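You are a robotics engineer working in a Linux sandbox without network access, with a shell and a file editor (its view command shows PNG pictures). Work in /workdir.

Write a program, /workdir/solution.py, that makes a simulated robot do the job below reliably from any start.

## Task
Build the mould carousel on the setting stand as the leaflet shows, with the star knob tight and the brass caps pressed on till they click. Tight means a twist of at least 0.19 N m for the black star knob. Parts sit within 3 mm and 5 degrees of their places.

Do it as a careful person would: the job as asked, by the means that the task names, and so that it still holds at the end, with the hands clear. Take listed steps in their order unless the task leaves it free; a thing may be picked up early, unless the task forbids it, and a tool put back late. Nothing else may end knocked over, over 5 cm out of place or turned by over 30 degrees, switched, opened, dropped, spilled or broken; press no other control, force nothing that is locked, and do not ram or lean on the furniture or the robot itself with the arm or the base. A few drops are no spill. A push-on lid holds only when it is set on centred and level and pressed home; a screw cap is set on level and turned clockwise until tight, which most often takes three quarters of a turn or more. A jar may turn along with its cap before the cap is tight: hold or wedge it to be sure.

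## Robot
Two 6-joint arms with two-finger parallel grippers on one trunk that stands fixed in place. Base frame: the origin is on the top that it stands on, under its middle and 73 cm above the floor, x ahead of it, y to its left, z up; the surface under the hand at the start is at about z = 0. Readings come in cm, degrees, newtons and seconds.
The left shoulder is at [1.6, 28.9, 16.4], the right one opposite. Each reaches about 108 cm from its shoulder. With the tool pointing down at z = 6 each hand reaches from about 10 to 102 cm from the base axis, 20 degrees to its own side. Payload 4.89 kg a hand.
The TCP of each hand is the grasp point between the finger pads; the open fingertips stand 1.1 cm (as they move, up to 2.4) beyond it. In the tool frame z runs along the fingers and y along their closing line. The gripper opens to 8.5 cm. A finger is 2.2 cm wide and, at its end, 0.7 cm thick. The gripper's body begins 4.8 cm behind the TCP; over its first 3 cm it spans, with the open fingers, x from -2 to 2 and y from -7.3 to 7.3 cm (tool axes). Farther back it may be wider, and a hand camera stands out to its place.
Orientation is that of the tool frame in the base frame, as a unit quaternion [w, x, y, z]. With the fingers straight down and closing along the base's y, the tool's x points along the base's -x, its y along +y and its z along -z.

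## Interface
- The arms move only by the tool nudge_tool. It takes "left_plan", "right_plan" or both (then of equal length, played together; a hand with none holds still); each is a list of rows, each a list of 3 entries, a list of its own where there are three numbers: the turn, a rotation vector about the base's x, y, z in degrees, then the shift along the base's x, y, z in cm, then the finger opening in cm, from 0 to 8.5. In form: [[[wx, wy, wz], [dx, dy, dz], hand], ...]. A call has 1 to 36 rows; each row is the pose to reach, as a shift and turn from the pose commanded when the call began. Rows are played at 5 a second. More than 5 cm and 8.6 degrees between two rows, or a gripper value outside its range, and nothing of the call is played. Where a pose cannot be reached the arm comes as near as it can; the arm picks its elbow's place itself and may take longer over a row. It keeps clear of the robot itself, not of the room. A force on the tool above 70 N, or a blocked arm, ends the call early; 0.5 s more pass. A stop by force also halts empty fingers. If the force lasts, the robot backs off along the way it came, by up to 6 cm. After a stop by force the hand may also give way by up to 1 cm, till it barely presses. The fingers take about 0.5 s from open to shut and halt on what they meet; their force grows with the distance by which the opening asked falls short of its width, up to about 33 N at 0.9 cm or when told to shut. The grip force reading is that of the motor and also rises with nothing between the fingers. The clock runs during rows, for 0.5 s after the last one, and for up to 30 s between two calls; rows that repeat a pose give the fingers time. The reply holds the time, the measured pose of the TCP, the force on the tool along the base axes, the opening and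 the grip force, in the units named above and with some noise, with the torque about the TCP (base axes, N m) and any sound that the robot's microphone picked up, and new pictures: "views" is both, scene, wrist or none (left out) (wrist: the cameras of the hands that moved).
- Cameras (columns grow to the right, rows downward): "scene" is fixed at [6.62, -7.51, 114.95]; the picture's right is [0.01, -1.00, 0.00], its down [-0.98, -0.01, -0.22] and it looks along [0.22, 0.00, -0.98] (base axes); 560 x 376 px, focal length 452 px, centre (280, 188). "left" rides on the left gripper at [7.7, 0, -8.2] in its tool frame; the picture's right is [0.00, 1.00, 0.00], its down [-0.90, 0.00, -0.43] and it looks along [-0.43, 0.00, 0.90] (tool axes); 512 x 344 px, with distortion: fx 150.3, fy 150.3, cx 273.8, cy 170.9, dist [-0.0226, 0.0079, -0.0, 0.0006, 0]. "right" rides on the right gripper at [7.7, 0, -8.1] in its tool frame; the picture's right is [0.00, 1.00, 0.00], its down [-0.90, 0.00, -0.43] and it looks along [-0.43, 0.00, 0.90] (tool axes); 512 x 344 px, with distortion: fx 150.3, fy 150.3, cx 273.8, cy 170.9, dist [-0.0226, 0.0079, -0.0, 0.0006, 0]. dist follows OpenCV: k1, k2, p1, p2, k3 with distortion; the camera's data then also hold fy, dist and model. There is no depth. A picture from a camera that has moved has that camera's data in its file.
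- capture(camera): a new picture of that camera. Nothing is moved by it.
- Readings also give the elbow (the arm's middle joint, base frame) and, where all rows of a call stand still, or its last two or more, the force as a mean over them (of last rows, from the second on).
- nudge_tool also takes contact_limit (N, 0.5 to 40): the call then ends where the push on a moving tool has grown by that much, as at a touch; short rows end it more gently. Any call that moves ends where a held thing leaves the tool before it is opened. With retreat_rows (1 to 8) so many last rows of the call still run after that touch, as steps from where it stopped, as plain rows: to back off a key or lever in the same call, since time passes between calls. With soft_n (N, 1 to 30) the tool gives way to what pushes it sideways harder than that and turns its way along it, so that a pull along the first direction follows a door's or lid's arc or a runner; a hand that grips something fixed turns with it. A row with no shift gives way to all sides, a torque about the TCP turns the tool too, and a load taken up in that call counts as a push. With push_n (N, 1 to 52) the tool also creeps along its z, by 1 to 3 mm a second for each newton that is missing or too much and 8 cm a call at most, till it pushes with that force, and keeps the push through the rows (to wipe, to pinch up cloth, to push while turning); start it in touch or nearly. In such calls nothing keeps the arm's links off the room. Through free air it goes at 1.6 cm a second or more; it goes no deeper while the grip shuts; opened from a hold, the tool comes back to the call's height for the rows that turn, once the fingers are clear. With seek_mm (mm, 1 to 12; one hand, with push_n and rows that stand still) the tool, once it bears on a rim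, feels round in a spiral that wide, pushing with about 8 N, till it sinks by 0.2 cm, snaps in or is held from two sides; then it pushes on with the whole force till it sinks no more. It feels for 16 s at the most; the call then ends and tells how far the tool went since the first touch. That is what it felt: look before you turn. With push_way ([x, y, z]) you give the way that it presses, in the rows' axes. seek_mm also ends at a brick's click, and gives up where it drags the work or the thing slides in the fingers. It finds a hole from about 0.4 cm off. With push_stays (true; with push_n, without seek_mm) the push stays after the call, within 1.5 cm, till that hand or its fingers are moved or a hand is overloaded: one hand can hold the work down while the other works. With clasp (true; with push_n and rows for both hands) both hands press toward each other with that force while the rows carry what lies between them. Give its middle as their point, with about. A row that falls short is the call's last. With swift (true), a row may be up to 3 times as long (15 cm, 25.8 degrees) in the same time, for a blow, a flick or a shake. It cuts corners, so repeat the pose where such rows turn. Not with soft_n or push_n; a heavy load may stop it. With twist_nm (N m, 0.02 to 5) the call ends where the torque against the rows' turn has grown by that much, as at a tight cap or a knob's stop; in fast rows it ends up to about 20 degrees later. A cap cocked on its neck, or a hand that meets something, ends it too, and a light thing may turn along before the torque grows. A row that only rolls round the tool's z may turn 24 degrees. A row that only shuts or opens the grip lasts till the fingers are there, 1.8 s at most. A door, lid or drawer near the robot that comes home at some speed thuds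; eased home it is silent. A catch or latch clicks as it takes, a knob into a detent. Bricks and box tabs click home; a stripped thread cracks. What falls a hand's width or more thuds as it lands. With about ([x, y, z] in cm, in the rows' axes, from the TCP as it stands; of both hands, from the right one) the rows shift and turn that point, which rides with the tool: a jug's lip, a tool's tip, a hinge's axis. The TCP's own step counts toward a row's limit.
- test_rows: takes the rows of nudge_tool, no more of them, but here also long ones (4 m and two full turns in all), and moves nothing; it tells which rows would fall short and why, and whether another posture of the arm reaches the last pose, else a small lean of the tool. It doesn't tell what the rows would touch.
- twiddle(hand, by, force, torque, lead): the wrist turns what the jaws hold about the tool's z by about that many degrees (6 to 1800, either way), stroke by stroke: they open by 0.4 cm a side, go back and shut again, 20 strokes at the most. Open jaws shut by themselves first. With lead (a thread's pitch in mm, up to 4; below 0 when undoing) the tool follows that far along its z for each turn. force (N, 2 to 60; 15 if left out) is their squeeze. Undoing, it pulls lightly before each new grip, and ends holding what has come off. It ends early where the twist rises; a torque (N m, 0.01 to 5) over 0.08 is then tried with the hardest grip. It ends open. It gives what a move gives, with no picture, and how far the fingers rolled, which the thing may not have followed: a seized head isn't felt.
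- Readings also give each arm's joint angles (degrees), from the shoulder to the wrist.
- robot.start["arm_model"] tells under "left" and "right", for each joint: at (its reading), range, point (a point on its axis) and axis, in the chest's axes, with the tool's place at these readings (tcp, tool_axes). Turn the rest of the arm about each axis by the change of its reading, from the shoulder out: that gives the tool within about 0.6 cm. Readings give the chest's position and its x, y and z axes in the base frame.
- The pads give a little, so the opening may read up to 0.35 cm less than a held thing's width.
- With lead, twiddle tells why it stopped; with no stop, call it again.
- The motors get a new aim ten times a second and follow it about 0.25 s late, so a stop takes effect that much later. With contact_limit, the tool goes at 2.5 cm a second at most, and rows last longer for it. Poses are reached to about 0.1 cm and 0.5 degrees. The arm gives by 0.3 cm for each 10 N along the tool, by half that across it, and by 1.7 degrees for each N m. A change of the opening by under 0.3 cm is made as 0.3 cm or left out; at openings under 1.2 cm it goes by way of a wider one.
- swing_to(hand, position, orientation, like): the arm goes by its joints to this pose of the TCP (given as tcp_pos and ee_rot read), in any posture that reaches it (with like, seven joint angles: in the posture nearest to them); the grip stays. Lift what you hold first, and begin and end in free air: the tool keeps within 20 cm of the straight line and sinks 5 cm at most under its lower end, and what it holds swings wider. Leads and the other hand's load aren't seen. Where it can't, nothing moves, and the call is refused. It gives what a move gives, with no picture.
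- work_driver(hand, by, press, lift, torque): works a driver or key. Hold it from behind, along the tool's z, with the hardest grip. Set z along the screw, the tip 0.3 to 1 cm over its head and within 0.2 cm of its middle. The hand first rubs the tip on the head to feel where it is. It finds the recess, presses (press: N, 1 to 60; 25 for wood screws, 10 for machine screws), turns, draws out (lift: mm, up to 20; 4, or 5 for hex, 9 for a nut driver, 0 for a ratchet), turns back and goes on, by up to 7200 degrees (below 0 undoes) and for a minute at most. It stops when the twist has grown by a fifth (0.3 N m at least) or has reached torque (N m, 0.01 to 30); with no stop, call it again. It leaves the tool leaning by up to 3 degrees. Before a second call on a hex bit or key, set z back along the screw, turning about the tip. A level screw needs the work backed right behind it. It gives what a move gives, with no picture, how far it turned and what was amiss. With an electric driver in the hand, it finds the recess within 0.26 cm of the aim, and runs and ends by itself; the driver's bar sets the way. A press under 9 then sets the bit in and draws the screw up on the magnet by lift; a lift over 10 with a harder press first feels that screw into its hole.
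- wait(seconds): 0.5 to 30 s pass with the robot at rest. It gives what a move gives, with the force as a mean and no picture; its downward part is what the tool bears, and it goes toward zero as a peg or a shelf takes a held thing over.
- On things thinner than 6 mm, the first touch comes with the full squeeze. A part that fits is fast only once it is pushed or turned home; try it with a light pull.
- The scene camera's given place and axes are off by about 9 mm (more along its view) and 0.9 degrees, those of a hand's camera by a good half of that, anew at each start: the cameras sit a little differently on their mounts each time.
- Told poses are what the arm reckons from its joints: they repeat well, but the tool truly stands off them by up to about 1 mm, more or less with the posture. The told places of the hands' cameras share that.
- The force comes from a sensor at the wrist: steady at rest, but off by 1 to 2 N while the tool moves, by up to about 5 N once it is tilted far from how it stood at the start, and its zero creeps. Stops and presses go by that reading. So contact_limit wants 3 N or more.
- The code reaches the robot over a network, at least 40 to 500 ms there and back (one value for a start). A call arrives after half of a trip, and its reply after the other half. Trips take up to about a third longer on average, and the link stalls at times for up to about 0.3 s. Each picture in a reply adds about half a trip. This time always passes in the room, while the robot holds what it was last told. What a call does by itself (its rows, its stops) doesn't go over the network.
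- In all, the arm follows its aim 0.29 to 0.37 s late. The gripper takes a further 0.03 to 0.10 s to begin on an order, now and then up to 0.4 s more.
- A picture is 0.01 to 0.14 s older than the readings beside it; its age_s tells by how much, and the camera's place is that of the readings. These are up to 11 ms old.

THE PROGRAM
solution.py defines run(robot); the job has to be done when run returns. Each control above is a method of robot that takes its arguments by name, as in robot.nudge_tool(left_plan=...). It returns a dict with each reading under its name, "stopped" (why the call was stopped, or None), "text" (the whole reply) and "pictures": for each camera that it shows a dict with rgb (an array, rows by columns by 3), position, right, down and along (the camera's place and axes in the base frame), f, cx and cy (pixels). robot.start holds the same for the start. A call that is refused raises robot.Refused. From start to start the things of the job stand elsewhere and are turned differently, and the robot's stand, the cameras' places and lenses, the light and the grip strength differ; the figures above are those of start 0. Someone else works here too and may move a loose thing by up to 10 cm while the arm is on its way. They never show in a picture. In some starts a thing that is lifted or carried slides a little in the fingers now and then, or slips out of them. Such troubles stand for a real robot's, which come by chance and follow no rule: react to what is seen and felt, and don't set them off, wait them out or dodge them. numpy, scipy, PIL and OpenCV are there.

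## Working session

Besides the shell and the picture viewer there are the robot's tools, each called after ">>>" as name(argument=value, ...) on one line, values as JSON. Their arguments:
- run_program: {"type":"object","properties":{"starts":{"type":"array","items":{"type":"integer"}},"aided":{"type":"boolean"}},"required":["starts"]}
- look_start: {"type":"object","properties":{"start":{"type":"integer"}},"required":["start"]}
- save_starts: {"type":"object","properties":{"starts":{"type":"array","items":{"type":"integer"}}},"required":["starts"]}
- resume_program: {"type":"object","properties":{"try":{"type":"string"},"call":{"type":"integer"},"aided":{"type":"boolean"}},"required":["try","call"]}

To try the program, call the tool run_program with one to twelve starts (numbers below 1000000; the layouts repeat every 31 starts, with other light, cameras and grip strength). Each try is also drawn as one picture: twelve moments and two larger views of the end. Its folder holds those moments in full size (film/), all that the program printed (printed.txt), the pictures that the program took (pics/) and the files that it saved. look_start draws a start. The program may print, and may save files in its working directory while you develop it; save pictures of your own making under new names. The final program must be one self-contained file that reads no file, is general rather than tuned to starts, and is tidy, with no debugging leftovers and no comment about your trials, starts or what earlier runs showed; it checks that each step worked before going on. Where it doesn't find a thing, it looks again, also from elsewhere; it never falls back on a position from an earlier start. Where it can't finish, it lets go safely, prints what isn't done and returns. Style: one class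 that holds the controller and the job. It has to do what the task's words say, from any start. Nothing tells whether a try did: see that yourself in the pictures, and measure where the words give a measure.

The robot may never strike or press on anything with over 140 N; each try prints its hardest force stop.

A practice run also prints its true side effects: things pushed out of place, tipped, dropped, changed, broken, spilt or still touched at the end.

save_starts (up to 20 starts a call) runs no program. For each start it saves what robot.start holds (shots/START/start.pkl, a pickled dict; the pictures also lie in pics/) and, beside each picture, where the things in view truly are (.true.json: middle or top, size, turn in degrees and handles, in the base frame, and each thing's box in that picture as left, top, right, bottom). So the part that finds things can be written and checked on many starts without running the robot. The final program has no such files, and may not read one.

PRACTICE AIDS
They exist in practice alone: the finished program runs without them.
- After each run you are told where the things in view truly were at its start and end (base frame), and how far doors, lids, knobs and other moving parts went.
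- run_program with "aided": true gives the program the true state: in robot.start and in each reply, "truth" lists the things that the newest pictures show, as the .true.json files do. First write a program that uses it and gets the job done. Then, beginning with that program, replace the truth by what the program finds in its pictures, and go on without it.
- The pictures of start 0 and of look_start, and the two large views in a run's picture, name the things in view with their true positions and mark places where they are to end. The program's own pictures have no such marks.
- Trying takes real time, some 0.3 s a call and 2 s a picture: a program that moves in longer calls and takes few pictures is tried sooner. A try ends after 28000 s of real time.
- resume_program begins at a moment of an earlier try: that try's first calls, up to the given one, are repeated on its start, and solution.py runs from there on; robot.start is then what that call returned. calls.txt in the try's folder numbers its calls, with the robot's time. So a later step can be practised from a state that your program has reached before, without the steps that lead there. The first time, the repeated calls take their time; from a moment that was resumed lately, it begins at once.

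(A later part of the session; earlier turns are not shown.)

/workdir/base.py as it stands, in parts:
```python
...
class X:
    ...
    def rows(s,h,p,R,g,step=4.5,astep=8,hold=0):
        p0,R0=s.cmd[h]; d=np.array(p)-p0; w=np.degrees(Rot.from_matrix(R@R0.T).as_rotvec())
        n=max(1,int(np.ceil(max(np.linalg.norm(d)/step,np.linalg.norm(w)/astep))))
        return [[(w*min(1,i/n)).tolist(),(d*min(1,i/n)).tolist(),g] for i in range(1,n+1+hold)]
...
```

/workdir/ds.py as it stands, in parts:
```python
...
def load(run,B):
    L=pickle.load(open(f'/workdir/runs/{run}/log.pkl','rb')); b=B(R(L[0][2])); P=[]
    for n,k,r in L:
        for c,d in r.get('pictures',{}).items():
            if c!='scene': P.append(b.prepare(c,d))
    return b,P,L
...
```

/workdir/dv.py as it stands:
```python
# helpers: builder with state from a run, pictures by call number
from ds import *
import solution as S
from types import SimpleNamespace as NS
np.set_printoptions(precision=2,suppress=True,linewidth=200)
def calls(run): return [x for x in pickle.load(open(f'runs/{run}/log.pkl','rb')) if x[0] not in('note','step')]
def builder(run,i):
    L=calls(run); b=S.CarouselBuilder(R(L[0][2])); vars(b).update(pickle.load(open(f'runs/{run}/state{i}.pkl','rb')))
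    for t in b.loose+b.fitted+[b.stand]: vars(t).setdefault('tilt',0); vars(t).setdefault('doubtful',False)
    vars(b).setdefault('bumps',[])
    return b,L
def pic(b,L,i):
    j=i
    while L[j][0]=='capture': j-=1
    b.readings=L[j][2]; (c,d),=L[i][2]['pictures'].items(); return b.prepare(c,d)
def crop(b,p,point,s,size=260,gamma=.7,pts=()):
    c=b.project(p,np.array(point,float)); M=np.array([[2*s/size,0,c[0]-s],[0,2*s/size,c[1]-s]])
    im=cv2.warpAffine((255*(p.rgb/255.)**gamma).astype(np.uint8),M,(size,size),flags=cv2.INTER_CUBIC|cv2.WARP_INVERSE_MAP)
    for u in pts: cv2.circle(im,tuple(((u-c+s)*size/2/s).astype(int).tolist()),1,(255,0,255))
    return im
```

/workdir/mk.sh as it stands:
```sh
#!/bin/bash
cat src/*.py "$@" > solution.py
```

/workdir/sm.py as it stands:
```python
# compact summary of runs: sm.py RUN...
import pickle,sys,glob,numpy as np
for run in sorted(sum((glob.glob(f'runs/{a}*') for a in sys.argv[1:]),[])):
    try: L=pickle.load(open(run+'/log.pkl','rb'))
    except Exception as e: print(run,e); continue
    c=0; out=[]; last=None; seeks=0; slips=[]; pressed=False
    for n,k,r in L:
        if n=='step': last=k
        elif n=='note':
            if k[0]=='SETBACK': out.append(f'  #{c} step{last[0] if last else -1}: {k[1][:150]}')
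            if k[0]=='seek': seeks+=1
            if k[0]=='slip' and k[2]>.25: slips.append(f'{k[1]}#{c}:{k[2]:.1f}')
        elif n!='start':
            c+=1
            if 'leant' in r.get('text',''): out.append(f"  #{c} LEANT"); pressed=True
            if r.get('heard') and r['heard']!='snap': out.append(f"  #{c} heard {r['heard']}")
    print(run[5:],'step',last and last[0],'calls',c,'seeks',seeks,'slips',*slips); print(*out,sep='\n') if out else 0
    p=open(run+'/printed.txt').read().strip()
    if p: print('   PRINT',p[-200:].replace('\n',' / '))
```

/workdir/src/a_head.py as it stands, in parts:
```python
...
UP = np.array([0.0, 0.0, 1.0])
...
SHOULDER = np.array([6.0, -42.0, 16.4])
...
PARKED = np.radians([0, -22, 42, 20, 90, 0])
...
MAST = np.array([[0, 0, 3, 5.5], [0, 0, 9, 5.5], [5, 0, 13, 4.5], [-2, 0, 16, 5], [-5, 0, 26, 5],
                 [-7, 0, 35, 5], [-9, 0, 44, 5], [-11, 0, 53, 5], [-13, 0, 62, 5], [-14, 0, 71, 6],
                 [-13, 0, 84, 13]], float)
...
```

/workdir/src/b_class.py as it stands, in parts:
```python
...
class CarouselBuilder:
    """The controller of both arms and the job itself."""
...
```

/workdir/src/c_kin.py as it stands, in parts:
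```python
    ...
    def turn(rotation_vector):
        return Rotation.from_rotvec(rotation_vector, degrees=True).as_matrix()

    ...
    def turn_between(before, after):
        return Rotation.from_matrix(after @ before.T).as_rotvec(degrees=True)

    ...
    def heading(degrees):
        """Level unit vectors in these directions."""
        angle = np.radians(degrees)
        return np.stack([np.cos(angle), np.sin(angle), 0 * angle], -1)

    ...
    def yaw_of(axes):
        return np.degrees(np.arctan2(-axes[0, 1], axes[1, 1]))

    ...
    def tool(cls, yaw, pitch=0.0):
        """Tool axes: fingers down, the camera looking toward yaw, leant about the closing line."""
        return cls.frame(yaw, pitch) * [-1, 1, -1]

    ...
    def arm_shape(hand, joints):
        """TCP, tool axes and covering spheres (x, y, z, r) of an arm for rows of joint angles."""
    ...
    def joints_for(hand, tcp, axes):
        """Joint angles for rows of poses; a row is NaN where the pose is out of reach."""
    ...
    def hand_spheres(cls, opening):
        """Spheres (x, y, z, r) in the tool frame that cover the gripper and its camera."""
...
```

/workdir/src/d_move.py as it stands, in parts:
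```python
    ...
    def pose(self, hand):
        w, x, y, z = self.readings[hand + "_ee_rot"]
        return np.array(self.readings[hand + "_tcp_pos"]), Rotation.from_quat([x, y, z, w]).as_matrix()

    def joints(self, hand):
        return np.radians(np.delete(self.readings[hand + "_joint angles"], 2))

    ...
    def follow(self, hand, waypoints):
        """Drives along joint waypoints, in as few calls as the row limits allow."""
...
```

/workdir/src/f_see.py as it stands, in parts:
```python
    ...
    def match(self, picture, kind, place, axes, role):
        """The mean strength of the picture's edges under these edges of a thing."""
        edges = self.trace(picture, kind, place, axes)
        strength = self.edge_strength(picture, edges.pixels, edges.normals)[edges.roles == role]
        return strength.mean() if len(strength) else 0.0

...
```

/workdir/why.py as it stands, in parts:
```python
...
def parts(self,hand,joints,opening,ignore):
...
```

>>> run_program(starts=[1,3,4,5,6,7,8,9,10,11,12,44])

```text
start 1: the program ran to its end; ended at 1588 s after 654 calls; force stops 0; side effects: none; picture: runs/016_start1/film.png
truly, at the start (base frame, cm): bronze thrust collar middle [55.9, 34.8, 0.5], turned -41.0 degrees; carousel plate middle [20.3, 19.4, 3.5], turned 45.0 degrees; red spacer sleeve middle [45.3, 6.0, 1.5], turned 112.0 degrees; clamp washer middle [44.7, 30.7, 0.4], turned -179.0 degrees; blue seat ring middle [11.2, -16.7, 0.5], turned 61.0 degrees; nylon cup mould middle [30.7, -13.0, 2.3], turned -117.0 degrees; blue seat ring middle [22.8, 0.1, 0.5], turned -74.0 degrees; nylon cup mould middle [36.1, -28.5, 2.3], turned -53.0 degrees; blue seat ring middle [25.5, -34.8, 0.5], turned -87.0 degrees; nylon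 cup mould middle [21.5, -11.6, 2.3], turned 16.0 degrees; blue seat ring middle [49.9, -39.3, 0.5], turned -177.0 degrees; nylon cup mould middle [43.6, -27.4, 2.3], turned 10.0 degrees; blue seat ring middle [18.3, -32.5, 0.5], turned 88.0 degrees; nylon cup mould middle [38.3, -45.3, 2.3], turned 179.0 degrees; brass mould cap middle [55.4, -43.3, 0.7], turned 90.0 degrees; brass mould cap middle [59.8, -22.4, 0.7], turned -176.0 degrees
truly, at the end (base frame, cm): carousel plate middle [35.7, -1.0, 8.5], turned -16.0 degrees; red spacer sleeve middle [35.7, -1.0, 10.1], turned 125.0 degrees; clamp washer middle [35.7, -1.0, 12.0], turned 155.0 degrees; blue seat ring middle [30.5, -5.0, 6.1], turned -49.0 degrees; nylon cup mould middle [37.6, 5.4, 8.8], turned -110.0 degrees; blue seat ring middle [42.3, -0.8, 6.1], turned -145.0 degrees; nylon cup mould middle [37.9, -7.2, 8.8], turned 24.0 degrees; blue seat ring middle [37.9, -7.2, 6.1], turned -57.0 degrees; nylon cup mould middle [30.3, 2.8, 8.8], turned 86.0 degrees; blue seat ring middle [37.6, 5.3, 6.1], turned 164.0 degrees; nylon cup mould middle [42.4, -0.8, 8.8], turned 43.0 degrees; blue seat ring middle [30.3, 2.7, 6.1], turned -142.0 degrees; nylon cup mould middle [30.5, -5.0, 8.8], turned -119.0 degrees; brass mould cap middle [30.5, -5.0, 11.8], turned 144.0 degrees; brass mould cap middle [37.6, 5.3, 11.8], turned 171.0 degrees; brass mould cap middle [30.3, 2.8, 11.8], turned 147.0 degrees

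start 3: the program ran to its end; ended at 1305 s after 533 calls; force stops 0; side effects: none; picture: runs/016_start3/film.png
truly, at the start (base frame, cm): bronze thrust collar middle [48.9, 29.1, 0.5], turned -73.0 degrees; carousel plate middle [23.1, 18.4, 3.5], turned -81.0 degrees; red spacer sleeve middle [57.7, 27.5, 1.5], turned 53.0 degrees; clamp washer middle [41.2, 21.6, 0.4], turned 40.0 degrees; blue seat ring middle [6.4, -10.1, 0.5], turned -93.0 degrees; nylon cup mould middle [46.9, 3.9, 2.3], turned -79.0 degrees; blue seat ring middle [25.5, -36.5, 0.5], turned -154.0 degrees; nylon cup mould middle [30.5, -45.7, 2.3], turned 149.0 degrees; blue seat ring middle [18.1, 2.6, 0.5], turned 19.0 degrees; nylon cup mould middle [21.1, -44.7, 2.3], turned -80.0 degrees; blue seat ring middle [42.6, -15.1, 0.5], turned 102.0 degrees; nylon cup mould middle [45.3, -27.3, 2.3], turned -30.0 degrees; blue seat ring middle [53.9, -42.0, 0.5], turned 69.0 degrees; nylon cup mould middle [36.8, -35.7, 2.3], turned 165.0 degrees; brass mould cap middle [45.5, -5.9, 0.7], turned 113.0 degrees; brass mould cap middle [50.7, -34.0, 0.7], turned 55.0 degrees
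truly, at the end (base frame, cm): carousel plate middle [35.7, -1.0, 8.5], turned -91.0 degrees; red spacer sleeve middle [35.7, -1.0, 10.1], turned 49.0 degrees; clamp washer middle [35.7, -1.0, 12.0], turned 34.0 degrees; blue seat ring middle [37.6, -7.3, 6.1], turned -99.0 degrees; nylon cup mould middle [37.9, 5.3, 8.8], turned -62.0 degrees; blue seat ring middle [30.4, 3.0, 6.1], turned -136.0 degrees; nylon cup mould middle [30.3, -4.7, 8.8], turned -150.0 degrees; blue seat ring middle [37.9, 5.3, 6.1], turned -106.0 degrees; nylon cup mould middle [37.6, -7.3, 8.8], turned 6.0 degrees; blue seat ring middle [42.3, -1.1, 6.1], turned 70.0 degrees; nylon cup mould middle [42.3, -1.1, 8.8], turned 1.0 degrees; blue seat ring middle [30.3, -4.8, 6.1], turned 171.0 degrees; nylon cup mould middle [30.5, 3.0, 8.8], turned -172.0 degrees; brass mould cap middle [37.6, -7.3, 11.8], turned -16.0 degrees; brass mould cap middle [30.3, -4.7, 11.8], turned 97.0 degrees; brass mould cap middle [37.9, 5.3, 11.8], turned -78.0 degrees

start 4: the program ran to its end; ended at 1246 s after 516 calls; force stops 0; side effects: none; picture: runs/016_start4/film.png
truly, at the start (base frame, cm): bronze thrust collar middle [49.2, 24.6, 0.5], turned -58.0 degrees; carousel plate middle [30.5, 17.0, 3.5], turned 169.0 degrees; red spacer sleeve middle [25.2, 32.1, 1.5], turned -103.0 degrees; clamp washer middle [46.1, 15.2, 0.4], turned 173.0 degrees; blue seat ring middle [20.4, -37.8, 0.5], turned 93.0 degrees; nylon cup mould middle [36.7, -11.9, 2.3], turned 127.0 degrees; blue seat ring middle [59.1, -39.1, 0.5], turned -79.0 degrees; nylon cup mould middle [53.9, -28.8, 2.3], turned 176.0 degrees; blue seat ring middle [11.7, -11.6, 0.5], turned 71.0 degrees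; nylon cup mould middle [45.7, -9.2, 2.3], turned 91.0 degrees; blue seat ring middle [28.4, -20.9, 0.5], turned -163.0 degrees; nylon cup mould middle [31.5, -46.5, 2.3], turned -36.0 degrees; blue seat ring middle [38.1, -33.4, 0.5], turned 5.0 degrees; nylon cup mould middle [39.1, -48.2, 2.3], turned 93.0 degrees; brass mould cap middle [30.6, -10.1, 0.7], turned -91.0 degrees; brass mould cap middle [29.2, -29.7, 0.7], turned 121.0 degrees
truly, at the end (base frame, cm): carousel plate middle [35.7, -1.0, 8.5], turned -160.0 degrees; clamp washer middle [35.7, -1.0, 12.0], turned 171.0 degrees; blue seat ring middle [30.2, 2.7, 6.1], turned -155.0 degrees; nylon cup mould middle [37.5, 5.4, 8.8], turned 103.0 degrees; blue seat ring middle [38.0, -7.2, 6.1], turned -6.0 degrees; nylon cup mould middle [30.2, 2.7, 8.8], turned -168.0 degrees; blue seat ring middle [30.5, -5.1, 6.1], turned 99.0 degrees; nylon cup mould middle [42.3, -0.7, 8.8], turned 127.0 degrees; nylon cup mould middle [30.5, -5.1, 8.8], turned 25.0 degrees; blue seat ring middle [37.5, 5.4, 6.1], turned -51.0 degrees; nylon cup mould middle [38.0, -7.2, 8.8], turned 110.0 degrees; brass mould cap middle [30.5, -5.1, 11.8], turned 113.0 degrees; brass mould cap middle [42.3, -0.7, 11.8], turned 143.0 degrees; brass mould cap middle [30.2, 2.7, 11.8], turned -180.0 degrees; brass mould cap middle [38.0, -7.2, 11.8], turned 68.0 degrees; brass mould cap middle [37.5, 5.4, 11.8], turned -59.0 degrees

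start 5: the program ran to its end; ended at 715 s after 293 calls; force stops 0; side effects: none; picture: runs/016_start5/film.png
truly, at the start (base frame, cm): bronze thrust collar middle [48.6, 29.7, 0.5], turned -69.0 degrees; carousel plate middle [33.8, 19.0, 3.5], turned -180.0 degrees; red spacer sleeve middle [49.3, -6.9, 1.5], turned -85.0 degrees; clamp washer middle [59.6, 21.6, 0.4], turned 2.0 degrees; blue seat ring middle [27.2, 4.3, 0.5], turned 2.0 degrees; nylon cup mould middle [27.9, -24.0, 2.3], turned -20.0 degrees; blue seat ring middle [26.5, -6.7, 0.5], turned -123.0 degrees; nylon cup mould middle [16.6, -50.2, 2.3], turned -25.0 degrees; blue seat ring middle [26.9, -43.5, 0.5], turned 31.0 degrees; nylon cup mould middle [42.1, -24.2, 2.3], turned -82.0 degrees; blue seat ring middle [29.8, -54.1, 0.5], turned -62.0 degrees; nylon cup mould middle [20.0, -31.2, 2.3], turned -35.0 degrees; blue seat ring middle [30.4, -16.1, 0.5], turned -175.0 degrees; nylon cup mould middle [49.9, -36.9, 2.3], turned -116.0 degrees; brass mould cap middle [20.9, -14.5, 0.7], turned -172.0 degrees; brass mould cap middle [46.3, -16.0, 0.7], turned 78.0 degrees
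truly, at the end (base frame, cm): carousel plate middle [35.7, -6.0, 8.5], turned 127.0 degrees; red spacer sleeve middle [35.7, -6.0, 10.1], turned -84.0 degrees; blue seat ring middle [20.0, 4.3, 0.5], turned -44.0 degrees; nylon cup mould middle [27.9, -24.0, 2.3], turned -20.0 degrees; blue seat ring middle [17.2, -19.8, 0.5], turned 176.0 degrees; blue seat ring middle [26.9, -43.5, 0.5], turned 31.0 degrees; nylon cup mould middle [42.1, -24.2, 2.3], turned -82.0 degrees; blue seat ring middle [29.8, -54.1, 0.5], turned -62.0 degrees; nylon cup mould middle [20.0, -31.2, 2.3], turned -35.0 degrees; blue seat ring middle [14.0, -7.7, 0.5], turned -115.0 degrees; nylon cup mould middle [49.9, -36.9, 2.3], turned -116.0 degrees; brass mould cap middle [20.9, -14.5, 0.7], turned -172.0 degrees; brass mould cap middle [46.3, -16.0, 0.7], turned 78.0 degrees; brass mould cap middle [58.8, -38.3, 0.7], turned 117.0 degrees; brass mould cap middle [40.3, -43.7, 0.7], turned 118.0 degrees; brass mould cap middle [40.4, -36.4, 0.7], turned 111.0 degrees
Traceback (most recent call last):
  File "solution.py", line 1519, in run
    keep(i); b.step(*STEPS[i])
             ~~~~~~^^^^^^^^^^^
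  File "solution.py", line 1503, in step
    raise setback
  File "solution.py", line 1495, in step
    self.fetch(kind, pin)
    ~~~~~~~~~~^^^^^^^^^^^
  File "solution.py", line 1279, in fetch
    self.take(hand, thing, leaning)
    ~~~~~~~~~^^^^^^^^^^^^^^^^^^^^^^
  File "solution.py", line 1165, in take
    raise Setback(f"the fingers did not close on the {kind}")
<run_path>.Setback: the fingers did not close on the ring

start 6: the program ran to its end; ended at 838 s after 310 calls; force stops 0; side effects: none; picture: runs/016_start6/film.png
truly, at the start (base frame, cm): bronze thrust collar middle [35.4, -15.1, 0.5], turned -80.0 degrees; carousel plate middle [17.6, -17.8, 3.5], turned 119.0 degrees; red spacer sleeve middle [46.9, -0.8, 1.5], turned 169.0 degrees; clamp washer middle [37.4, 3.6, 0.4], turned 126.0 degrees; blue seat ring middle [23.1, -37.3, 0.5], turned -114.0 degrees; nylon cup mould middle [14.8, -58.9, 2.3], turned -68.0 degrees; blue seat ring middle [17.4, -47.9, 0.5], turned -64.0 degrees; nylon cup mould middle [55.3, -61.6, 2.3], turned 106.0 degrees; blue seat ring middle [31.6, -65.4, 0.5], turned -151.0 degrees; nylon cup mould middle [45.8, -65.0, 2.3], turned 68.0 degrees; blue seat ring middle [34.7, -56.2, 0.5], turned -24.0 degrees; nylon cup mould middle [15.6, -75.2, 2.3], turned -50.0 degrees; blue seat ring middle [26.7, -75.2, 0.5], turned -21.0 degrees; nylon cup mould middle [47.9, -74.0, 2.3], turned 180.0 degrees; brass mould cap middle [45.1, -53.2, 0.7], turned 176.0 degrees; brass mould cap middle [39.9, -21.1, 0.7], turned 49.0 degrees
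truly, at the end (base frame, cm): carousel plate middle [35.7, -31.0, 8.5], turned -162.0 degrees; red spacer sleeve middle [35.7, -31.0, 10.1], turned 131.0 degrees; clamp washer middle [35.7, -31.0, 12.0], turned 41.0 degrees; blue seat ring middle [37.8, -37.3, 6.1], turned 164.0 degrees; nylon cup mould middle [14.8, -58.9, 2.3], turned -68.0 degrees; blue seat ring middle [11.8, -52.4, 0.5], turned -64.0 degrees; nylon cup mould middle [55.3, -61.6, 2.3], turned 106.0 degrees; blue seat ring middle [30.4, -27.1, 6.1], turned -91.0 degrees; nylon cup mould middle [45.8, -65.0, 2.3], turned 68.0 degrees; blue seat ring middle [30.4, -34.9, 6.1], turned 42.0 degrees; nylon cup mould middle [15.6, -75.2, 2.3], turned -50.0 degrees; blue seat ring middle [37.7, -24.7, 6.1], turned -5.0 degrees; nylon cup mould middle [47.9, -74.0, 2.3], turned 180.0 degrees; brass mould cap middle [45.1, -53.2, 0.7], turned 176.0 degrees; brass mould cap middle [41.1, -14.7, 0.7], turned -172.0 degrees; brass mould cap middle [45.1, -45.2, 0.7], turned -177.0 degrees
p
    self.fetch(kind, pin)
    ~~~~~~~~~~^^^^^^^^^^^
  File "solution.py", line 1279, in fetch
    self.take(hand, thing, leaning)
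    ~~~~~~~~~^^^^^^^^^^^^^^^^^^^^^^
  File "solution.py", line 1147, in take
    self.travel(hand, grip.tcp + lift, grip.axes)
    ~~~~~~~~~~~^^^^^^^^^^^^^^^^^^^^^^^^^^^^^^^^^^
  File "solution.py", line 436, in travel
    self.follow(hand, self.route(hand, goal))
    ~~~~~~~~~~~^^^^^^^^^^^^^^^^^^^^^^^^^^^^^^
  File "solution.py", line 421, in follow
    raise Setback(f"the {hand} arm fell short on its way")
<run_path>.Setback: the right arm fell short on its way

start 7: the program ran to its end; ended at 1139 s after 495 calls; force stops 0; side effects: none; picture: runs/016_start7/film.png
truly, at the start (base frame, cm): bronze thrust collar middle [45.0, -6.0, 0.5], turned 88.0 degrees; carousel plate middle [21.1, 23.9, 3.5], turned -101.0 degrees; red spacer sleeve middle [43.0, 9.8, 1.5], turned 107.0 degrees; clamp washer middle [54.4, 23.7, 0.4], turned -84.0 degrees; blue seat ring middle [28.4, -13.2, 0.5], turned -170.0 degrees; nylon cup mould middle [39.6, -18.1, 2.3], turned -76.0 degrees; blue seat ring middle [33.3, -28.1, 0.5], turned 23.0 degrees; nylon cup mould middle [65.0, -41.8, 2.3], turned 75.0 degrees; blue seat ring middle [36.9, -48.0, 0.5], turned -6.0 degrees; nylon cup mould middle [42.3, -32.0, 2.3], turned 106.0 degrees; blue seat ring middle [20.0, -39.8, 0.5], turned -106.0 degrees; nylon cup mould middle [16.5, -13.7, 2.3], turned -4.0 degrees; blue seat ring middle [23.1, -28.2, 0.5], turned -77.0 degrees; nylon cup mould middle [63.3, -29.1, 2.3], turned 166.0 degrees; brass mould cap middle [49.0, -32.4, 0.7], turned 133.0 degrees; brass mould cap middle [53.6, -44.4, 0.7], turned -38.0 degrees
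truly, at the end (base frame, cm): carousel plate middle [35.7, -1.0, 8.5], turned -161.0 degrees; red spacer sleeve middle [35.7, -1.0, 10.1], turned 147.0 degrees; clamp washer middle [35.7, -1.0, 12.0], turned -132.0 degrees; blue seat ring middle [37.9, -7.3, 6.1], turned -127.0 degrees; nylon cup mould middle [37.8, -7.3, 8.8], turned -76.0 degrees; blue seat ring middle [42.3, -0.9, 6.1], turned 68.0 degrees; nylon cup mould middle [30.4, -4.9, 8.8], turned 159.0 degrees; blue seat ring middle [30.4, 2.8, 6.1], turned 17.0 degrees; nylon cup mould middle [42.3, -0.9, 8.8], turned 129.0 degrees; blue seat ring middle [30.4, -5.0, 6.1], turned -53.0 degrees; nylon cup mould middle [37.7, 5.3, 8.8], turned 11.0 degrees; blue seat ring middle [37.7, 5.3, 6.1], turned -89.0 degrees; nylon cup mould middle [30.4, 2.8, 8.8], turned 107.0 degrees; brass mould cap middle [42.3, -0.9, 11.8], turned 172.0 degrees; brass mould cap middle [30.4, 2.8, 11.8], turned -26.0 degrees; brass mould cap middle [37.8, -7.3, 11.8], turned -22.0 degrees
p
    self.fetch(kind, pin)
    ~~~~~~~~~~^^^^^^^^^^^
  File "solution.py", line 1279, in fetch
    self.take(hand, thing, leaning)
    ~~~~~~~~~^^^^^^^^^^^^^^^^^^^^^^
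  File "solution.py", line 1147, in take
    self.travel(hand, grip.tcp + lift, grip.axes)
    ~~~~~~~~~~~^^^^^^^^^^^^^^^^^^^^^^^^^^^^^^^^^^
  File "solution.py", line 436, in travel
    self.follow(hand, self.route(hand, goal))
    ~~~~~~~~~~~^^^^^^^^^^^^^^^^^^^^^^^^^^^^^^
  File "solution.py", line 421, in follow
    raise Setback(f"the {hand} arm fell short on its way")
<run_path>.Setback: the right arm fell short on its way

start 8: the program ran to its end; ended at 1053 s after 465 calls; force stops 0; side effects: none; picture: runs/016_start8/film.png
truly, at the start (base frame, cm): bronze thrust collar middle [50.0, 10.8, 0.5], turned -63.0 degrees; carousel plate middle [21.6, 16.7, 3.5], turned -156.0 degrees; red spacer sleeve middle [44.4, -4.8, 1.5], turned -126.0 degrees; clamp washer middle [48.9, 28.1, 0.4], turned -87.0 degrees; blue seat ring middle [26.6, -3.3, 0.5], turned -59.0 degrees; nylon cup mould middle [12.7, -25.6, 2.3], turned 78.0 degrees; blue seat ring middle [13.0, -1.9, 0.5], turned -113.0 degrees; nylon cup mould middle [19.1, -38.3, 2.3], turned 138.0 degrees; blue seat ring middle [35.2, -45.2, 0.5], turned -95.0 degrees; nylon cup mould middle [41.2, -31.5, 2.3], turned 72.0 degrees; blue seat ring middle [31.3, -30.0, 0.5], turned -63.0 degrees; nylon cup mould middle [61.2, -29.1, 2.3], turned 94.0 degrees; blue seat ring middle [26.7, -11.8, 0.5], turned 110.0 degrees; nylon cup mould middle [53.6, -38.4, 2.3], turned -124.0 degrees; brass mould cap middle [26.2, -40.1, 0.7], turned 120.0 degrees; brass mould cap middle [43.5, -42.0, 0.7], turned 71.0 degrees
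truly, at the end (base frame, cm): carousel plate middle [35.7, -1.0, 8.5], turned -161.0 degrees; red spacer sleeve middle [35.8, -1.0, 10.1], turned -122.0 degrees; clamp washer middle [35.8, -1.0, 12.0], turned -92.0 degrees; blue seat ring middle [30.3, 2.8, 6.1], turned 140.0 degrees; nylon cup mould middle [12.7, -25.6, 2.3], turned 78.0 degrees; blue seat ring middle [37.9, -7.2, 6.1], turned -44.0 degrees; nylon cup mould middle [30.5, -5.0, 8.8], turned -73.0 degrees; blue seat ring middle [30.4, -5.0, 6.1], turned -27.0 degrees; nylon cup mould middle [42.4, -0.9, 8.8], turned 95.0 degrees; blue seat ring middle [37.7, 5.3, 6.1], turned -38.0 degrees; nylon cup mould middle [37.6, 5.3, 8.8], turned 79.0 degrees; blue seat ring middle [42.3, -0.9, 6.1], turned 123.0 degrees; nylon cup mould middle [30.4, 2.8, 8.8], turned -77.0 degrees; brass mould cap middle [26.2, -40.1, 0.7], turned 120.0 degrees; brass mould cap middle [43.5, -42.0, 0.7], turned 71.0 degrees; brass mould cap middle [21.1, -26.4, 0.7], turned 140.0 degrees
p
    self.fetch(kind, pin)
    ~~~~~~~~~~^^^^^^^^^^^
  File "solution.py", line 1279, in fetch
    self.take(hand, thing, leaning)
    ~~~~~~~~~^^^^^^^^^^^^^^^^^^^^^^
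  File "solution.py", line 1147, in take
    self.travel(hand, grip.tcp + lift, grip.axes)
    ~~~~~~~~~~~^^^^^^^^^^^^^^^^^^^^^^^^^^^^^^^^^^
  File "solution.py", line 436, in travel
    self.follow(hand, self.route(hand, goal))
    ~~~~~~~~~~~^^^^^^^^^^^^^^^^^^^^^^^^^^^^^^
  File "solution.py", line 421, in follow
    raise Setback(f"the {hand} arm fell short on its way")
<run_path>.Setback: the right arm fell short on its way

start 9: the program ran to its end; ended at 232 s after 85 calls; force stops 0; side effects: none; picture: runs/016_start9/film.png
truly, at the start (base frame, cm): bronze thrust collar middle [48.3, -9.2, 0.5], turned -121.0 degrees; carousel plate middle [32.3, 22.4, 3.5], turned -10.0 degrees; red spacer sleeve middle [31.0, 7.3, 1.5], turned 89.0 degrees; clamp washer middle [63.5, 27.8, 0.4], turned 116.0 degrees; blue seat ring middle [23.3, 6.3, 0.5], turned 148.0 degrees; nylon cup mould middle [15.1, -2.9, 2.3], turned 33.0 degrees; blue seat ring middle [16.1, -28.7, 0.5], turned 127.0 degrees; nylon cup mould middle [16.4, -15.1, 2.3], turned -108.0 degrees; blue seat ring middle [29.5, -34.9, 0.5], turned 64.0 degrees; nylon cup mould middle [34.8, -26.1, 2.3], turned -129.0 degrees; blue seat ring middle [34.4, -16.4, 0.5], turned -95.0 degrees; nylon cup mould middle [29.1, -46.8, 2.3], turned 121.0 degrees; blue seat ring middle [40.0, -40.5, 0.5], turned -14.0 degrees; nylon cup mould middle [51.3, -37.1, 2.3], turned 3.0 degrees; brass mould cap middle [44.0, -30.9, 0.7], turned -105.0 degrees; brass mould cap middle [58.2, -38.9, 0.7], turned -120.0 degrees
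truly, at the end (base frame, cm): bronze thrust collar middle [35.7, -1.0, 4.5], turned -114.0 degrees; carousel plate middle [32.3, 22.4, 3.5], turned -10.0 degrees; red spacer sleeve middle [10.9, 17.1, 1.5], turned 0.0 degrees; clamp washer middle [63.5, 27.8, 0.4], turned 116.0 degrees; blue seat ring middle [23.3, 6.3, 0.5], turned 148.0 degrees; nylon cup mould middle [15.1, -2.9, 2.3], turned 33.0 degrees; blue seat ring middle [16.1, -28.7, 0.5], turned 127.0 degrees; nylon cup mould middle [16.4, -15.1, 2.3], turned -108.0 degrees; blue seat ring middle [29.5, -34.9, 0.5], turned 64.0 degrees; nylon cup mould middle [34.8, -26.1, 2.3], turned -129.0 degrees; blue seat ring middle [34.4, -16.4, 0.5], turned -95.0 degrees; nylon cup mould middle [29.1, -46.8, 2.3], turned 121.0 degrees; blue seat ring middle [40.0, -40.5, 0.5], turned -14.0 degrees; nylon cup mould middle [51.3, -37.1, 2.3], turned 3.0 degrees; brass mould cap middle [58.2, -38.9, 0.7], turned -120.0 degrees; brass mould cap middle [25.9, -20.9, 0.7], turned 80.0 degrees
Traceback (most recent call last):
  File "solution.py", line 1519, in run
    keep(i); b.step(*STEPS[i])
             ~~~~~~^^^^^^^^^^^
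  File "solution.py", line 1503, in step
    raise setback
  File "solution.py", line 1494, in step
    self.clear_stand()
    ~~~~~~~~~~~~~~~~^^
  File "solution.py", line 1444, in clear_stand
    self.take(hand, thing, True)
    ~~~~~~~~~^^^^^^^^^^^^^^^^^^^
  File "solution.py", line 1141, in take
    raise Setback(f"no room to take the {kind}")
<run_path>.Setback: no room to take the cap

start 10: the program ran to its end; ended at 1230 s after 503 calls; force stops 0; side effects: none; picture: runs/016_start10/film.png
truly, at the start (base frame, cm): bronze thrust collar middle [45.9, 31.6, 0.5], turned 19.0 degrees; carousel plate middle [25.9, 10.3, 3.5], turned 161.0 degrees; red spacer sleeve middle [41.9, 12.6, 1.5], turned -153.0 degrees; clamp washer middle [48.8, 4.4, 0.4], turned 7.0 degrees; blue seat ring middle [27.2, -35.1, 0.5], turned 101.0 degrees; nylon cup mould middle [41.0, -17.8, 2.3], turned 138.0 degrees; blue seat ring middle [24.6, -17.4, 0.5], turned -147.0 degrees; nylon cup mould middle [28.0, -51.0, 2.3], turned 7.0 degrees; blue seat ring middle [15.9, -20.4, 0.5], turned 105.0 degrees; nylon cup mould middle [37.9, -36.1, 2.3], turned -85.0 degrees; blue seat ring middle [48.7, -24.8, 0.5], turned 89.0 degrees; nylon cup mould middle [67.1, -35.9, 2.3], turned 144.0 degrees; blue seat ring middle [40.4, -53.4, 0.5], turned 154.0 degrees; nylon cup mould middle [35.0, -27.1, 2.3], turned -101.0 degrees; brass mould cap middle [51.2, -38.2, 0.7], turned 71.0 degrees; brass mould cap middle [26.0, -26.9, 0.7], turned 47.0 degrees
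truly, at the end (base frame, cm): carousel plate middle [35.7, -6.0, 8.5], turned 126.0 degrees; red spacer sleeve middle [35.7, -6.0, 10.1], turned -169.0 degrees; clamp washer middle [35.7, -6.0, 12.0], turned 44.0 degrees; blue seat ring middle [37.7, 0.2, 6.1], turned 91.0 degrees; nylon cup mould middle [39.6, -13.4, 2.6], turned -176.0 degrees; blue seat ring middle [37.7, -12.3, 6.1], turned -110.0 degrees; nylon cup mould middle [42.3, -6.1, 8.8], turned 95.0 degrees; blue seat ring middle [30.4, -2.1, 6.1], turned 178.0 degrees; nylon cup mould middle [33.3, -14.6, 2.1], turned -82.0 degrees; blue seat ring middle [42.3, -6.1, 6.1], turned 132.0 degrees; nylon cup mould middle [37.8, 0.2, 8.8], turned -160.0 degrees; blue seat ring middle [30.3, -9.9, 6.1], turned -136.0 degrees; nylon cup mould middle [37.7, -12.3, 8.8], turned -27.0 degrees; brass mould cap middle [51.2, -38.2, 0.7], turned 71.0 degrees; brass mould cap middle [26.0, -26.9, 0.7], turned 47.0 degrees; brass mould cap middle [17.1, -7.5, 0.7], turned -17.0 degrees
Traceback (most recent call last):
  File "solution.py", line 1519, in run
    keep(i); b.step(*STEPS[i])
             ~~~~~~^^^^^^^^^^^
  File "solution.py", line 1503, in step
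    raise setback
  File "solution.py", line 1495, in step
    self.fetch(kind, pin)
    ~~~~~~~~~~^^^^^^^^^^^
  File "solution.py", line 1278, in fetch
    raise Setback(f"no room to take the {kind}")
<run_path>.Setback: no room to take the cup

start 11: the program ran to its end; ended at 847 s after 391 calls; force stops 0; side effects: none; picture: runs/016_start11/film.png
truly, at the start (base frame, cm): bronze thrust collar middle [45.8, 0.1, 0.5], turned -112.0 degrees; carousel plate middle [31.8, 14.0, 3.5], turned -93.0 degrees; red spacer sleeve middle [53.6, 24.5, 1.5], turned 0.0 degrees; clamp washer middle [46.0, 8.8, 0.4], turned 126.0 degrees; blue seat ring middle [28.9, -23.5, 0.5], turned 2.0 degrees; nylon cup mould middle [32.6, -53.7, 2.3], turned -126.0 degrees; blue seat ring middle [40.2, -31.7, 0.5], turned -173.0 degrees; nylon cup mould middle [49.0, -13.4, 2.3], turned 168.0 degrees; blue seat ring middle [22.5, -58.4, 0.5], turned 94.0 degrees; nylon cup mould middle [53.3, -38.0, 2.3], turned -69.0 degrees; blue seat ring middle [27.2, -33.1, 0.5], turned 62.0 degrees; nylon cup mould middle [22.0, -42.4, 2.3], turned 90.0 degrees; blue seat ring middle [37.6, -22.9, 0.5], turned -46.0 degrees; nylon cup mould middle [48.7, -22.2, 2.3], turned 131.0 degrees; brass mould cap middle [32.1, -1.6, 0.7], turned 165.0 degrees; brass mould cap middle [32.5, -42.4, 0.7], turned 103.0 degrees
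truly, at the end (base frame, cm): carousel plate middle [35.7, -11.0, 8.5], turned -163.0 degrees; red spacer sleeve middle [35.7, -11.0, 10.1], turned -13.0 degrees; clamp washer middle [35.7, -11.0, 12.0], turned -64.0 degrees; blue seat ring middle [30.4, -7.0, 6.1], turned -69.0 degrees; nylon cup mould middle [32.6, -53.7, 2.3], turned -126.0 degrees; blue seat ring middle [42.3, -11.1, 6.1], turned -173.0 degrees; nylon cup mould middle [49.0, -13.4, 2.3], turned 168.0 degrees; blue seat ring middle [29.0, -34.0, 0.5], turned 28.0 degrees; nylon cup mould middle [53.3, -38.0, 2.3], turned -69.0 degrees; blue seat ring middle [37.7, -17.3, 6.1], turned 92.0 degrees; nylon cup mould middle [22.0, -42.4, 2.3], turned 90.0 degrees; blue seat ring middle [37.9, -4.8, 6.1], turned 158.0 degrees; nylon cup mould middle [48.7, -22.2, 2.3], turned 131.0 degrees; brass mould cap middle [20.0, -0.9, 0.7], turned 125.0 degrees; brass mould cap middle [46.5, -29.2, 0.7], turned -99.0 degrees; brass mould cap middle [45.6, -43.3, 0.7], turned 1.0 degrees
Traceback (most recent call last):
  File "solution.py", line 1519, in run
    keep(i); b.step(*STEPS[i])
             ~~~~~~^^^^^^^^^^^
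  File "solution.py", line 1503, in step
    raise setback
  File "solution.py", line 1495, in step
    self.fetch(kind, pin)
    ~~~~~~~~~~^^^^^^^^^^^
  File "solution.py", line 1279, in fetch
    self.take(hand, thing, leaning)
    ~~~~~~~~~^^^^^^^^^^^^^^^^^^^^^^
  File "solution.py", line 1165, in take
    raise Setback(f"the fingers did not close on the {kind}")
<run_path>.Setback: the fingers did not close on the ring

start 12: the program ran to its end; ended at 1144 s after 515 calls; force stops 0; side effects: none; picture: runs/016_start12/film.png
truly, at the start (base frame, cm): bronze thrust collar middle [23.7, 4.8, 0.5], turned 37.0 degrees; carousel plate middle [26.3, 25.7, 3.5], turned 98.0 degrees; red spacer sleeve middle [55.8, 32.7, 1.5], turned -61.0 degrees; clamp washer middle [42.0, 30.8, 0.4], turned 76.0 degrees; blue seat ring middle [29.4, -25.3, 0.5], turned 102.0 degrees; nylon cup mould middle [24.9, -12.6, 2.3], turned -60.0 degrees; blue seat ring middle [44.3, -16.2, 0.5], turned -103.0 degrees; nylon cup mould middle [14.6, -12.5, 2.3], turned 121.0 degrees; blue seat ring middle [32.7, -46.0, 0.5], turned -153.0 degrees; nylon cup mould middle [35.2, -15.1, 2.3], turned 126.0 degrees; blue seat ring middle [43.8, -27.4, 0.5], turned 78.0 degrees; nylon cup mould middle [60.8, -28.4, 2.3], turned 8.0 degrees; blue seat ring middle [27.3, -35.3, 0.5], turned -4.0 degrees; nylon cup mould middle [41.5, -42.3, 2.3], turned 92.0 degrees; brass mould cap middle [37.0, -31.9, 0.7], turned -52.0 degrees; brass mould cap middle [22.0, -2.7, 0.7], turned 87.0 degrees
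truly, at the end (base frame, cm): carousel plate middle [35.7, -1.0, 8.5], turned 56.0 degrees; red spacer sleeve middle [35.7, -1.0, 10.1], turned -64.0 degrees; clamp washer middle [35.7, -1.0, 12.0], turned 57.0 degrees; blue seat ring middle [37.6, 5.3, 6.1], turned 117.0 degrees; nylon cup mould middle [38.0, -7.2, 8.8], turned -45.0 degrees; blue seat ring middle [42.3, -0.8, 6.1], turned -72.0 degrees; nylon cup mould middle [42.3, -0.8, 8.8], turned -166.0 degrees; blue seat ring middle [30.5, -5.0, 6.1], turned -86.0 degrees; nylon cup mould middle [30.3, 2.7, 8.8], turned 66.0 degrees; blue seat ring middle [37.9, -7.2, 6.1], turned 146.0 degrees; nylon cup mould middle [37.6, 5.4, 8.8], turned 22.0 degrees; blue seat ring middle [30.3, 2.7, 6.1], turned 11.0 degrees; nylon cup mould middle [30.5, -5.0, 8.8], turned 151.0 degrees; brass mould cap middle [37.9, -7.2, 11.8], turned -34.0 degrees; brass mould cap middle [30.5, -5.0, 11.8], turned 94.0 degrees; brass mould cap middle [30.3, 2.8, 11.8], turned -51.0 degrees

start 44: the program ran to its end; ended at 952 s after 330 calls; force stops 0; side effects: none; picture: runs/016_start44/film.png
truly, at the start (base frame, cm): bronze thrust collar middle [48.1, 14.0, 0.5], turned 27.0 degrees; carousel plate middle [21.5, 10.3, 3.5], turned -85.0 degrees; red spacer sleeve middle [38.8, 24.3, 1.5], turned -124.0 degrees; clamp washer middle [38.5, -25.9, 0.4], turned 83.0 degrees; blue seat ring middle [10.3, -15.4, 0.5], turned 73.0 degrees; nylon cup mould middle [33.8, -5.3, 2.3], turned 104.0 degrees; blue seat ring middle [3.3, -58.1, 0.5], turned -56.0 degrees; nylon cup mould middle [28.4, -61.2, 2.3], turned -91.0 degrees; blue seat ring middle [24.0, -30.2, 0.5], turned 68.0 degrees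; nylon cup mould middle [26.1, -45.9, 2.3], turned -9.0 degrees; blue seat ring middle [6.3, -28.8, 0.5], turned 104.0 degrees; nylon cup mould middle [32.0, -25.3, 2.3], turned -13.0 degrees; blue seat ring middle [35.9, -55.1, 0.5], turned -38.0 degrees; nylon cup mould middle [52.2, -56.7, 2.3], turned 94.0 degrees; brass mould cap middle [23.5, -4.3, 0.7], turned 164.0 degrees; brass mould cap middle [37.5, 1.0, 0.7], turned 56.0 degrees
truly, at the end (base frame, cm): carousel plate middle [30.7, -16.0, 8.5], turned -161.0 degrees; red spacer sleeve middle [30.7, -16.0, 10.1], turned -162.0 degrees; clamp washer middle [30.7, -16.0, 12.0], turned 129.0 degrees; blue seat ring middle [32.9, -22.3, 6.1], turned 6.0 degrees; nylon cup mould middle [38.1, 12.3, 2.3], turned 114.0 degrees; blue seat ring middle [3.3, -58.1, 0.5], turned -56.0 degrees; nylon cup mould middle [28.4, -61.2, 2.3], turned -91.0 degrees; blue seat ring middle [32.6, -9.7, 6.1], turned -89.0 degrees; nylon cup mould middle [26.1, -45.9, 2.3], turned -9.0 degrees; blue seat ring middle [25.3, -12.2, 6.1], turned -156.0 degrees; nylon cup mould middle [29.1, -35.8, 2.3], turned -4.0 degrees; blue seat ring middle [37.3, -15.8, 6.1], turned 133.0 degrees; nylon cup mould middle [52.2, -56.7, 2.3], turned 94.0 degrees; brass mould cap middle [23.5, -4.3, 0.7], turned 164.0 degrees; brass mould cap middle [37.5, 1.0, 0.7], turned 56.0 degrees; brass mould cap middle [44.0, -50.8, 0.7], turned 70.0 degrees
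Traceback (most recent call last):
  File "solution.py", line 1519, in run
    keep(i); b.step(*STEPS[i])
             ~~~~~~^^^^^^^^^^^
  File "solution.py", line 1503, in step
    raise setback
  File "solution.py", line 1495, in step
    self.fetch(kind, pin)
    ~~~~~~~~~~^^^^^^^^^^^
  File "solution.py", line 1278, in fetch
    raise Setback(f"no room to take the {kind}")
<run_path>.Setback: no room to take the ring
```

```bash
cd /workdir; python3 sm.py 016 | grep -v PRINT | cut -c1-150 | uniq -f1 -c | cut -c6-
```

```text
 1 016_start1 step 20 calls 654 seeks 5 slips
 2   #480 step15: the cap did not come up with the hand
 1 016_start10 step 13 calls 503 seeks 10 slips plate#109:0.5 knob#163:0.5
 1   #59 step1: the cup did not come up with the hand
 1   #82 step1: the cup is not where it was seen
 1   #329 step9: the ring did not come up with the hand
 1   #363 heard thud
 1   #363 step10: stopped in row 5 (right hand): the held thing left the tool; the commanded pose is now the measured one
 1   #439 step13: stopped in row 16 (right hand): the held thing left the tool; the commanded pose is now the measured one
 6   #457 step13: no room to take the cup
 1 016_start11 step 9 calls 391 seeks 4 slips knob#167:0.4
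 1   #124 step3: stopped in row 7 (right hand): the held thing left the tool; the commanded pose is now the measured one
 2   #152 step4: the knob is not where it was seen
 1   #182 step4: the knob does not slide on
 7   #353 step9: the fingers did not close on the ring
 1 016_start12 step 20 calls 515 seeks 3 slips
 1   #52 step0: the fingers met something on the way to the collar
 1   #141 step4: no loose knob is to be seen
 1 016_start3 step 20 calls 533 seeks 4 slips
 1 016_start4 step 20 calls 516 seeks 7 slips
 1   #58 step1: the cup is not where it was seen
 1 016_start44 step 9 calls 330 seeks 4 slips
 7   #330 step9: no room to take the ring
 1 016_start5 step 5 calls 293 seeks 1 slips
 1   #159 step4: stopped in row 4 (left hand): the held thing left the tool; the commanded pose is now the measured one
 7   #257 step5: the fingers did not close on the ring
 1 016_start6 step 9 calls 310 seeks 6 slips
 7   #304 step9: the right arm fell short on its way
 1 016_start7 step 19 calls 495 seeks 3 slips
 7   #489 step19: the right arm fell short on its way
 1 016_start8 step 14 calls 465 seeks 5 slips
 1   #240 step5: the fingers did not close on the ring
 1   #242 step5: the ring is not where it was seen
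 7   #459 step14: the right arm fell short on its way
 1 016_start9 step 1 calls 85 seeks 0 slips
 1   #62 step1: stopped in row 9 (right hand): the held thing left the tool; the commanded pose is now the measured one
 6   #85 step1: no room to take the cap
```

```bash
cd /workdir && python3 - <<'EOF'
from why import *
import re
for run,i,st in (('016_start6',304,9),('016_start7',489,19),('016_start8',459,14)):
    b,L=builder(run,st)
    for j in (i,i+1):
        n,k,r=L[j]; rows=k['right_plan']; r0=L[j-1][2] if L[j-1][0]!='capture' else L[j-2][2]
        b.readings=r0; p0,A0=b.pose('right'); goal=p0+rows[-1][1]; Ag=b.turn(rows[-1][0])@A0
        b.readings=r; p,A=b.pose('right')
        J=b.joints_for('right',goal,Ag)
        print(run,j,len(rows),'goal',goal,'yaw',b.yaw_of(Ag).round(),'pitch',np.degrees(np.arcsin(Ag[2,0])).round(),np.degrees(J[0]).round(),'got',p,np.degrees(b.joints('right')).round())
        print('  goal',parts(b,'right',J,b.opening['right'],b.loose)[0][6:],'got',parts(b,'right',b.joints('right')[None],5,b.loose)[0][6:])
        print('  ',[l[:260] for l in r['text'].split('\n') if not re.match(r'(left_|right_|time|chest|(left|right) joints allow)',l)])
EOF
```

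```text
016_start6 304 7 goal [ 17.65 -47.96   6.74] yaw -180.0 pitch -30.0 [-47. -30. 154. 102. 112. 137.] got [ 18.11 -48.13   7.37] [-46. -30. 153. 101. 112. 136.]
  goal [10.2   3.12  9.77] got [10.16  3.49  9.78]
   ["right hand out of reach, approached as far as the arm can: row 6 (row 6: the arm would meet the robot's body; short by 0.7 cm and 2.0 degrees)", 'head pan, tilt: [-27.0, 59.7]']
016_start6 305 2 goal [ 17.65 -47.96   6.74] yaw -180.0 pitch -30.0 [-47. -30. 154. 102. 112. 137.] got [ 18.12 -48.13   7.39] [-46. -30. 153. 101. 112. 136.]
  goal [10.2   3.12  9.77] got [10.16  3.49  9.78]
   ["right hand out of reach, approached as far as the arm can: row 1 (row 1: the arm would meet the robot's body; short by 0.8 cm and 1.0 degrees)", 'head pan, tilt: [-27.0, 59.7]']
016_start7 489 2 goal [ 15.29 -24.98   7.5 ] yaw 165.0 pitch -15.0 [   7.  -43.  154.   97.   84. -159.] got [ 15.9  -24.95   8.58] [   7.  -43.  152.   96.   85. -156.]
  goal [15.81  3.28 13.88] got [15.81  3.46 13.8 ]
   ["right hand out of reach, approached as far as the arm can: row 1 (row 1: the arm would meet the robot's body; short by 1.2 cm and 2.0 degrees)"]
016_start7 490 2 goal [ 15.29 -24.98   7.5 ] yaw 165.0 pitch -15.0 [   7.  -43.  154.   97.   84. -159.] got [ 15.91 -24.96   8.6 ] [   7.  -43.  152.   96.   85. -156.]
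  goal [15.81  3.28 13.88] got [15.81  3.46 13.8 ]
   ["right hand out of reach, approached as far as the arm can: row 1 (row 1: the arm would meet the robot's body; short by 1.2 cm and 3.0 degrees)"]
016_start8 459 5 goal [ 12.93 -25.55  10.56] yaw 180.0 pitch -15.0 [  12.  -48.  150.   87.   87. -169.] got [ 13.48 -25.58  11.8 ] [  11.  -49.  149.   86.   87. -166.]
  goal [15.76  2.62 13.52] got [15.76  2.43 13.53]
   ["right hand out of reach, approached as far as the arm can: row 4 (row 4: the arm would meet the robot's body; short by 1.4 cm and 3.0 degrees)"]
016_start8 460 2 goal [ 12.93 -25.55  10.56] yaw 180.0 pitch -15.0 [  12.  -48.  150.   87.   87. -169.] got [ 13.46 -25.56  11.7 ] [  11.  -49.  149.   86.   87. -166.]
  goal [15.76  2.62 13.52] got [15.76  2.42 13.53]
   ["right hand out of reach, approached as far as the arm can: row 1 (row 1: the arm would meet the robot's body; short by 1.3 cm and 3.0 degrees)"]
```

```bash
cd /workdir && python3 - <<'EOF'
from why import *
import re,glob
B=S.CarouselBuilder
def pairs(J,op,h='right'):
    tcp,axes,arm=B.arm_shape(h,J); sh=B.hand_spheres(op); g=np.column_stack([tcp[0]+sh[:,:3]@axes[0].T,sh[:,3]])
    F=np.vstack([arm[0],g]); out=[]
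    for a0,a1,n0 in((21,32,'fore'),(34,38,'w1'),(38,42,'w2'),(42,47,'head'),(47,83,'fing'),(83,85,'body'),(85,87,'cam')):
        for b0,b1,n1 in((0,1,'foot'),(1,4,'base'),(4,7,'shoulder'),(7,18,'upper')):
            if n0=='fore' and n1=='upper': continue
            D=np.linalg.norm(F[a0:a1,None,:3]-F[None,b0:b1,:3],axis=-1)-F[a0:a1,None,3]-F[None,b0:b1,3]
            out.append((D.min().round(1),n0,n1))
    return ' '.join(f'{b}-{c}:{a}' for a,b,c in sorted(out)[:4])
print(len(B.hand_spheres(5)))
for J in ([-46,-30,153,101,112,136],[7,-43,152,96,85,-156],[11,-49,149,86,87,-166],[-166,10,145,95,87,2]): print(pairs(np.radians(J),6))
for f in glob.glob('runs/*/log.pkl'):
    try: L=pickle.load(open(f,'rb'))
    except: continue
    T=[x for x in L if x[0]=='test_rows']
    if T: print(f,len(T),T[0][2].keys(),T[0][2]['text'][:600]); 
EOF
```

```text
40
fing-foot:3.3 fing-shoulder:3.3 fing-base:4.4 fing-upper:4.6
fing-shoulder:3.8 body-shoulder:4.7 fing-upper:5.3 body-upper:5.6
fing-shoulder:2.3 body-shoulder:3.7 fing-upper:3.9 body-upper:4.5
cam-shoulder:3.0 cam-upper:3.9 fing-foot:4.9 fing-base:7.5
runs/003_start0/log.pkl 1 dict_keys(['stopped', 'text', 'every row is in reach', 'truth', 'pictures']) every row is in reach
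```

```bash
cd /workdir && cat > dev4.py <<'EOF'

    def note(self, *a):
        pass
def run(robot):
    import pickle
    b = CarouselBuilder(robot); rng = np.random.default_rng(1); out = []
    b.back_wall, b.side_wall = 200, -200
    hand = 'right'
    b.follow('left', np.array([b.joints('left'), PARKED]))
    start = b.joints(hand); p0, A0 = b.pose(hand)
    def own(J):
        tcp, axes, arm = b.arm_shape(hand, J); sh = b.hand_spheres(8.5)
        g = np.dstack([tcp[:, None] + np.einsum('nij,kj->nki', axes, sh[:, :3]), np.broadcast_to(sh[:, 3], (len(J), len(sh)))])
        F = np.hstack([arm[:, 38:], g]); O = np.hstack([arm[:, :18], np.broadcast_to(MAST, (len(J), len(MAST), 4))])
        ap = lambda a, c: (np.linalg.norm(a[:, :, None, :3] - c[:, None, :, :3], axis=-1) - a[:, :, None, 3] - c[:, None, :, 3]).min((1, 2))
        return np.minimum(np.minimum(ap(F, O), ap(g, arm[:, 21:32])), ap(arm[:, 18:38], O[:, 18:]))
    n = 0
    while n < 700:
        r = rng.uniform(9, 34); a = rng.uniform(-130, 130)
        tcp = SHOULDER * [1, 1, 0] + r * b.heading(a) + rng.uniform(2, 14) * UP
        if n % 5 == 0: tcp = rng.uniform(6, 16) * b.heading(rng.uniform(-90, 90)) + rng.uniform(2, 14) * UP
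        axes = b.tool(rng.uniform(0, 360), rng.choice([0, 0, rng.uniform(-45, 70)]))
        J = b.joints_for(hand, tcp, axes)
        if not np.isfinite(J).all() or not -1.5 < own(J)[0] < 1.5: continue
        mid = b.joints_for(hand, tcp + 14 * b.heading(a if n % 5 else np.degrees(np.arctan2(tcp[1], tcp[0]))) + 3 * UP, axes)
        if not np.isfinite(mid).all() or abs(mid[0, 5] - J[0, 5]) > 2: continue
        W = np.vstack([np.linspace(start, mid[0], 9)[1:], np.linspace(mid[0], J[0], 29)[1:]])
        if own(W[:9]).min() < 5.5: continue
        T, A, _ = b.arm_shape(hand, W)
        rows = [[b.turn_between(A0, x).tolist(), (t - p0).tolist(), 8.5] for t, x in zip(T, A)]
        try: res = robot.test_rows(right_plan=rows)['text']
        except robot.Refused as e: res = 'REFUSED ' + str(e)
        out.append((W, res)); n += 1
    pickle.dump(out, open('probe.pkl', 'wb'))
EOF
./mk.sh dev4.py; python3 -c "import solution"
```

```text
(no output)
```

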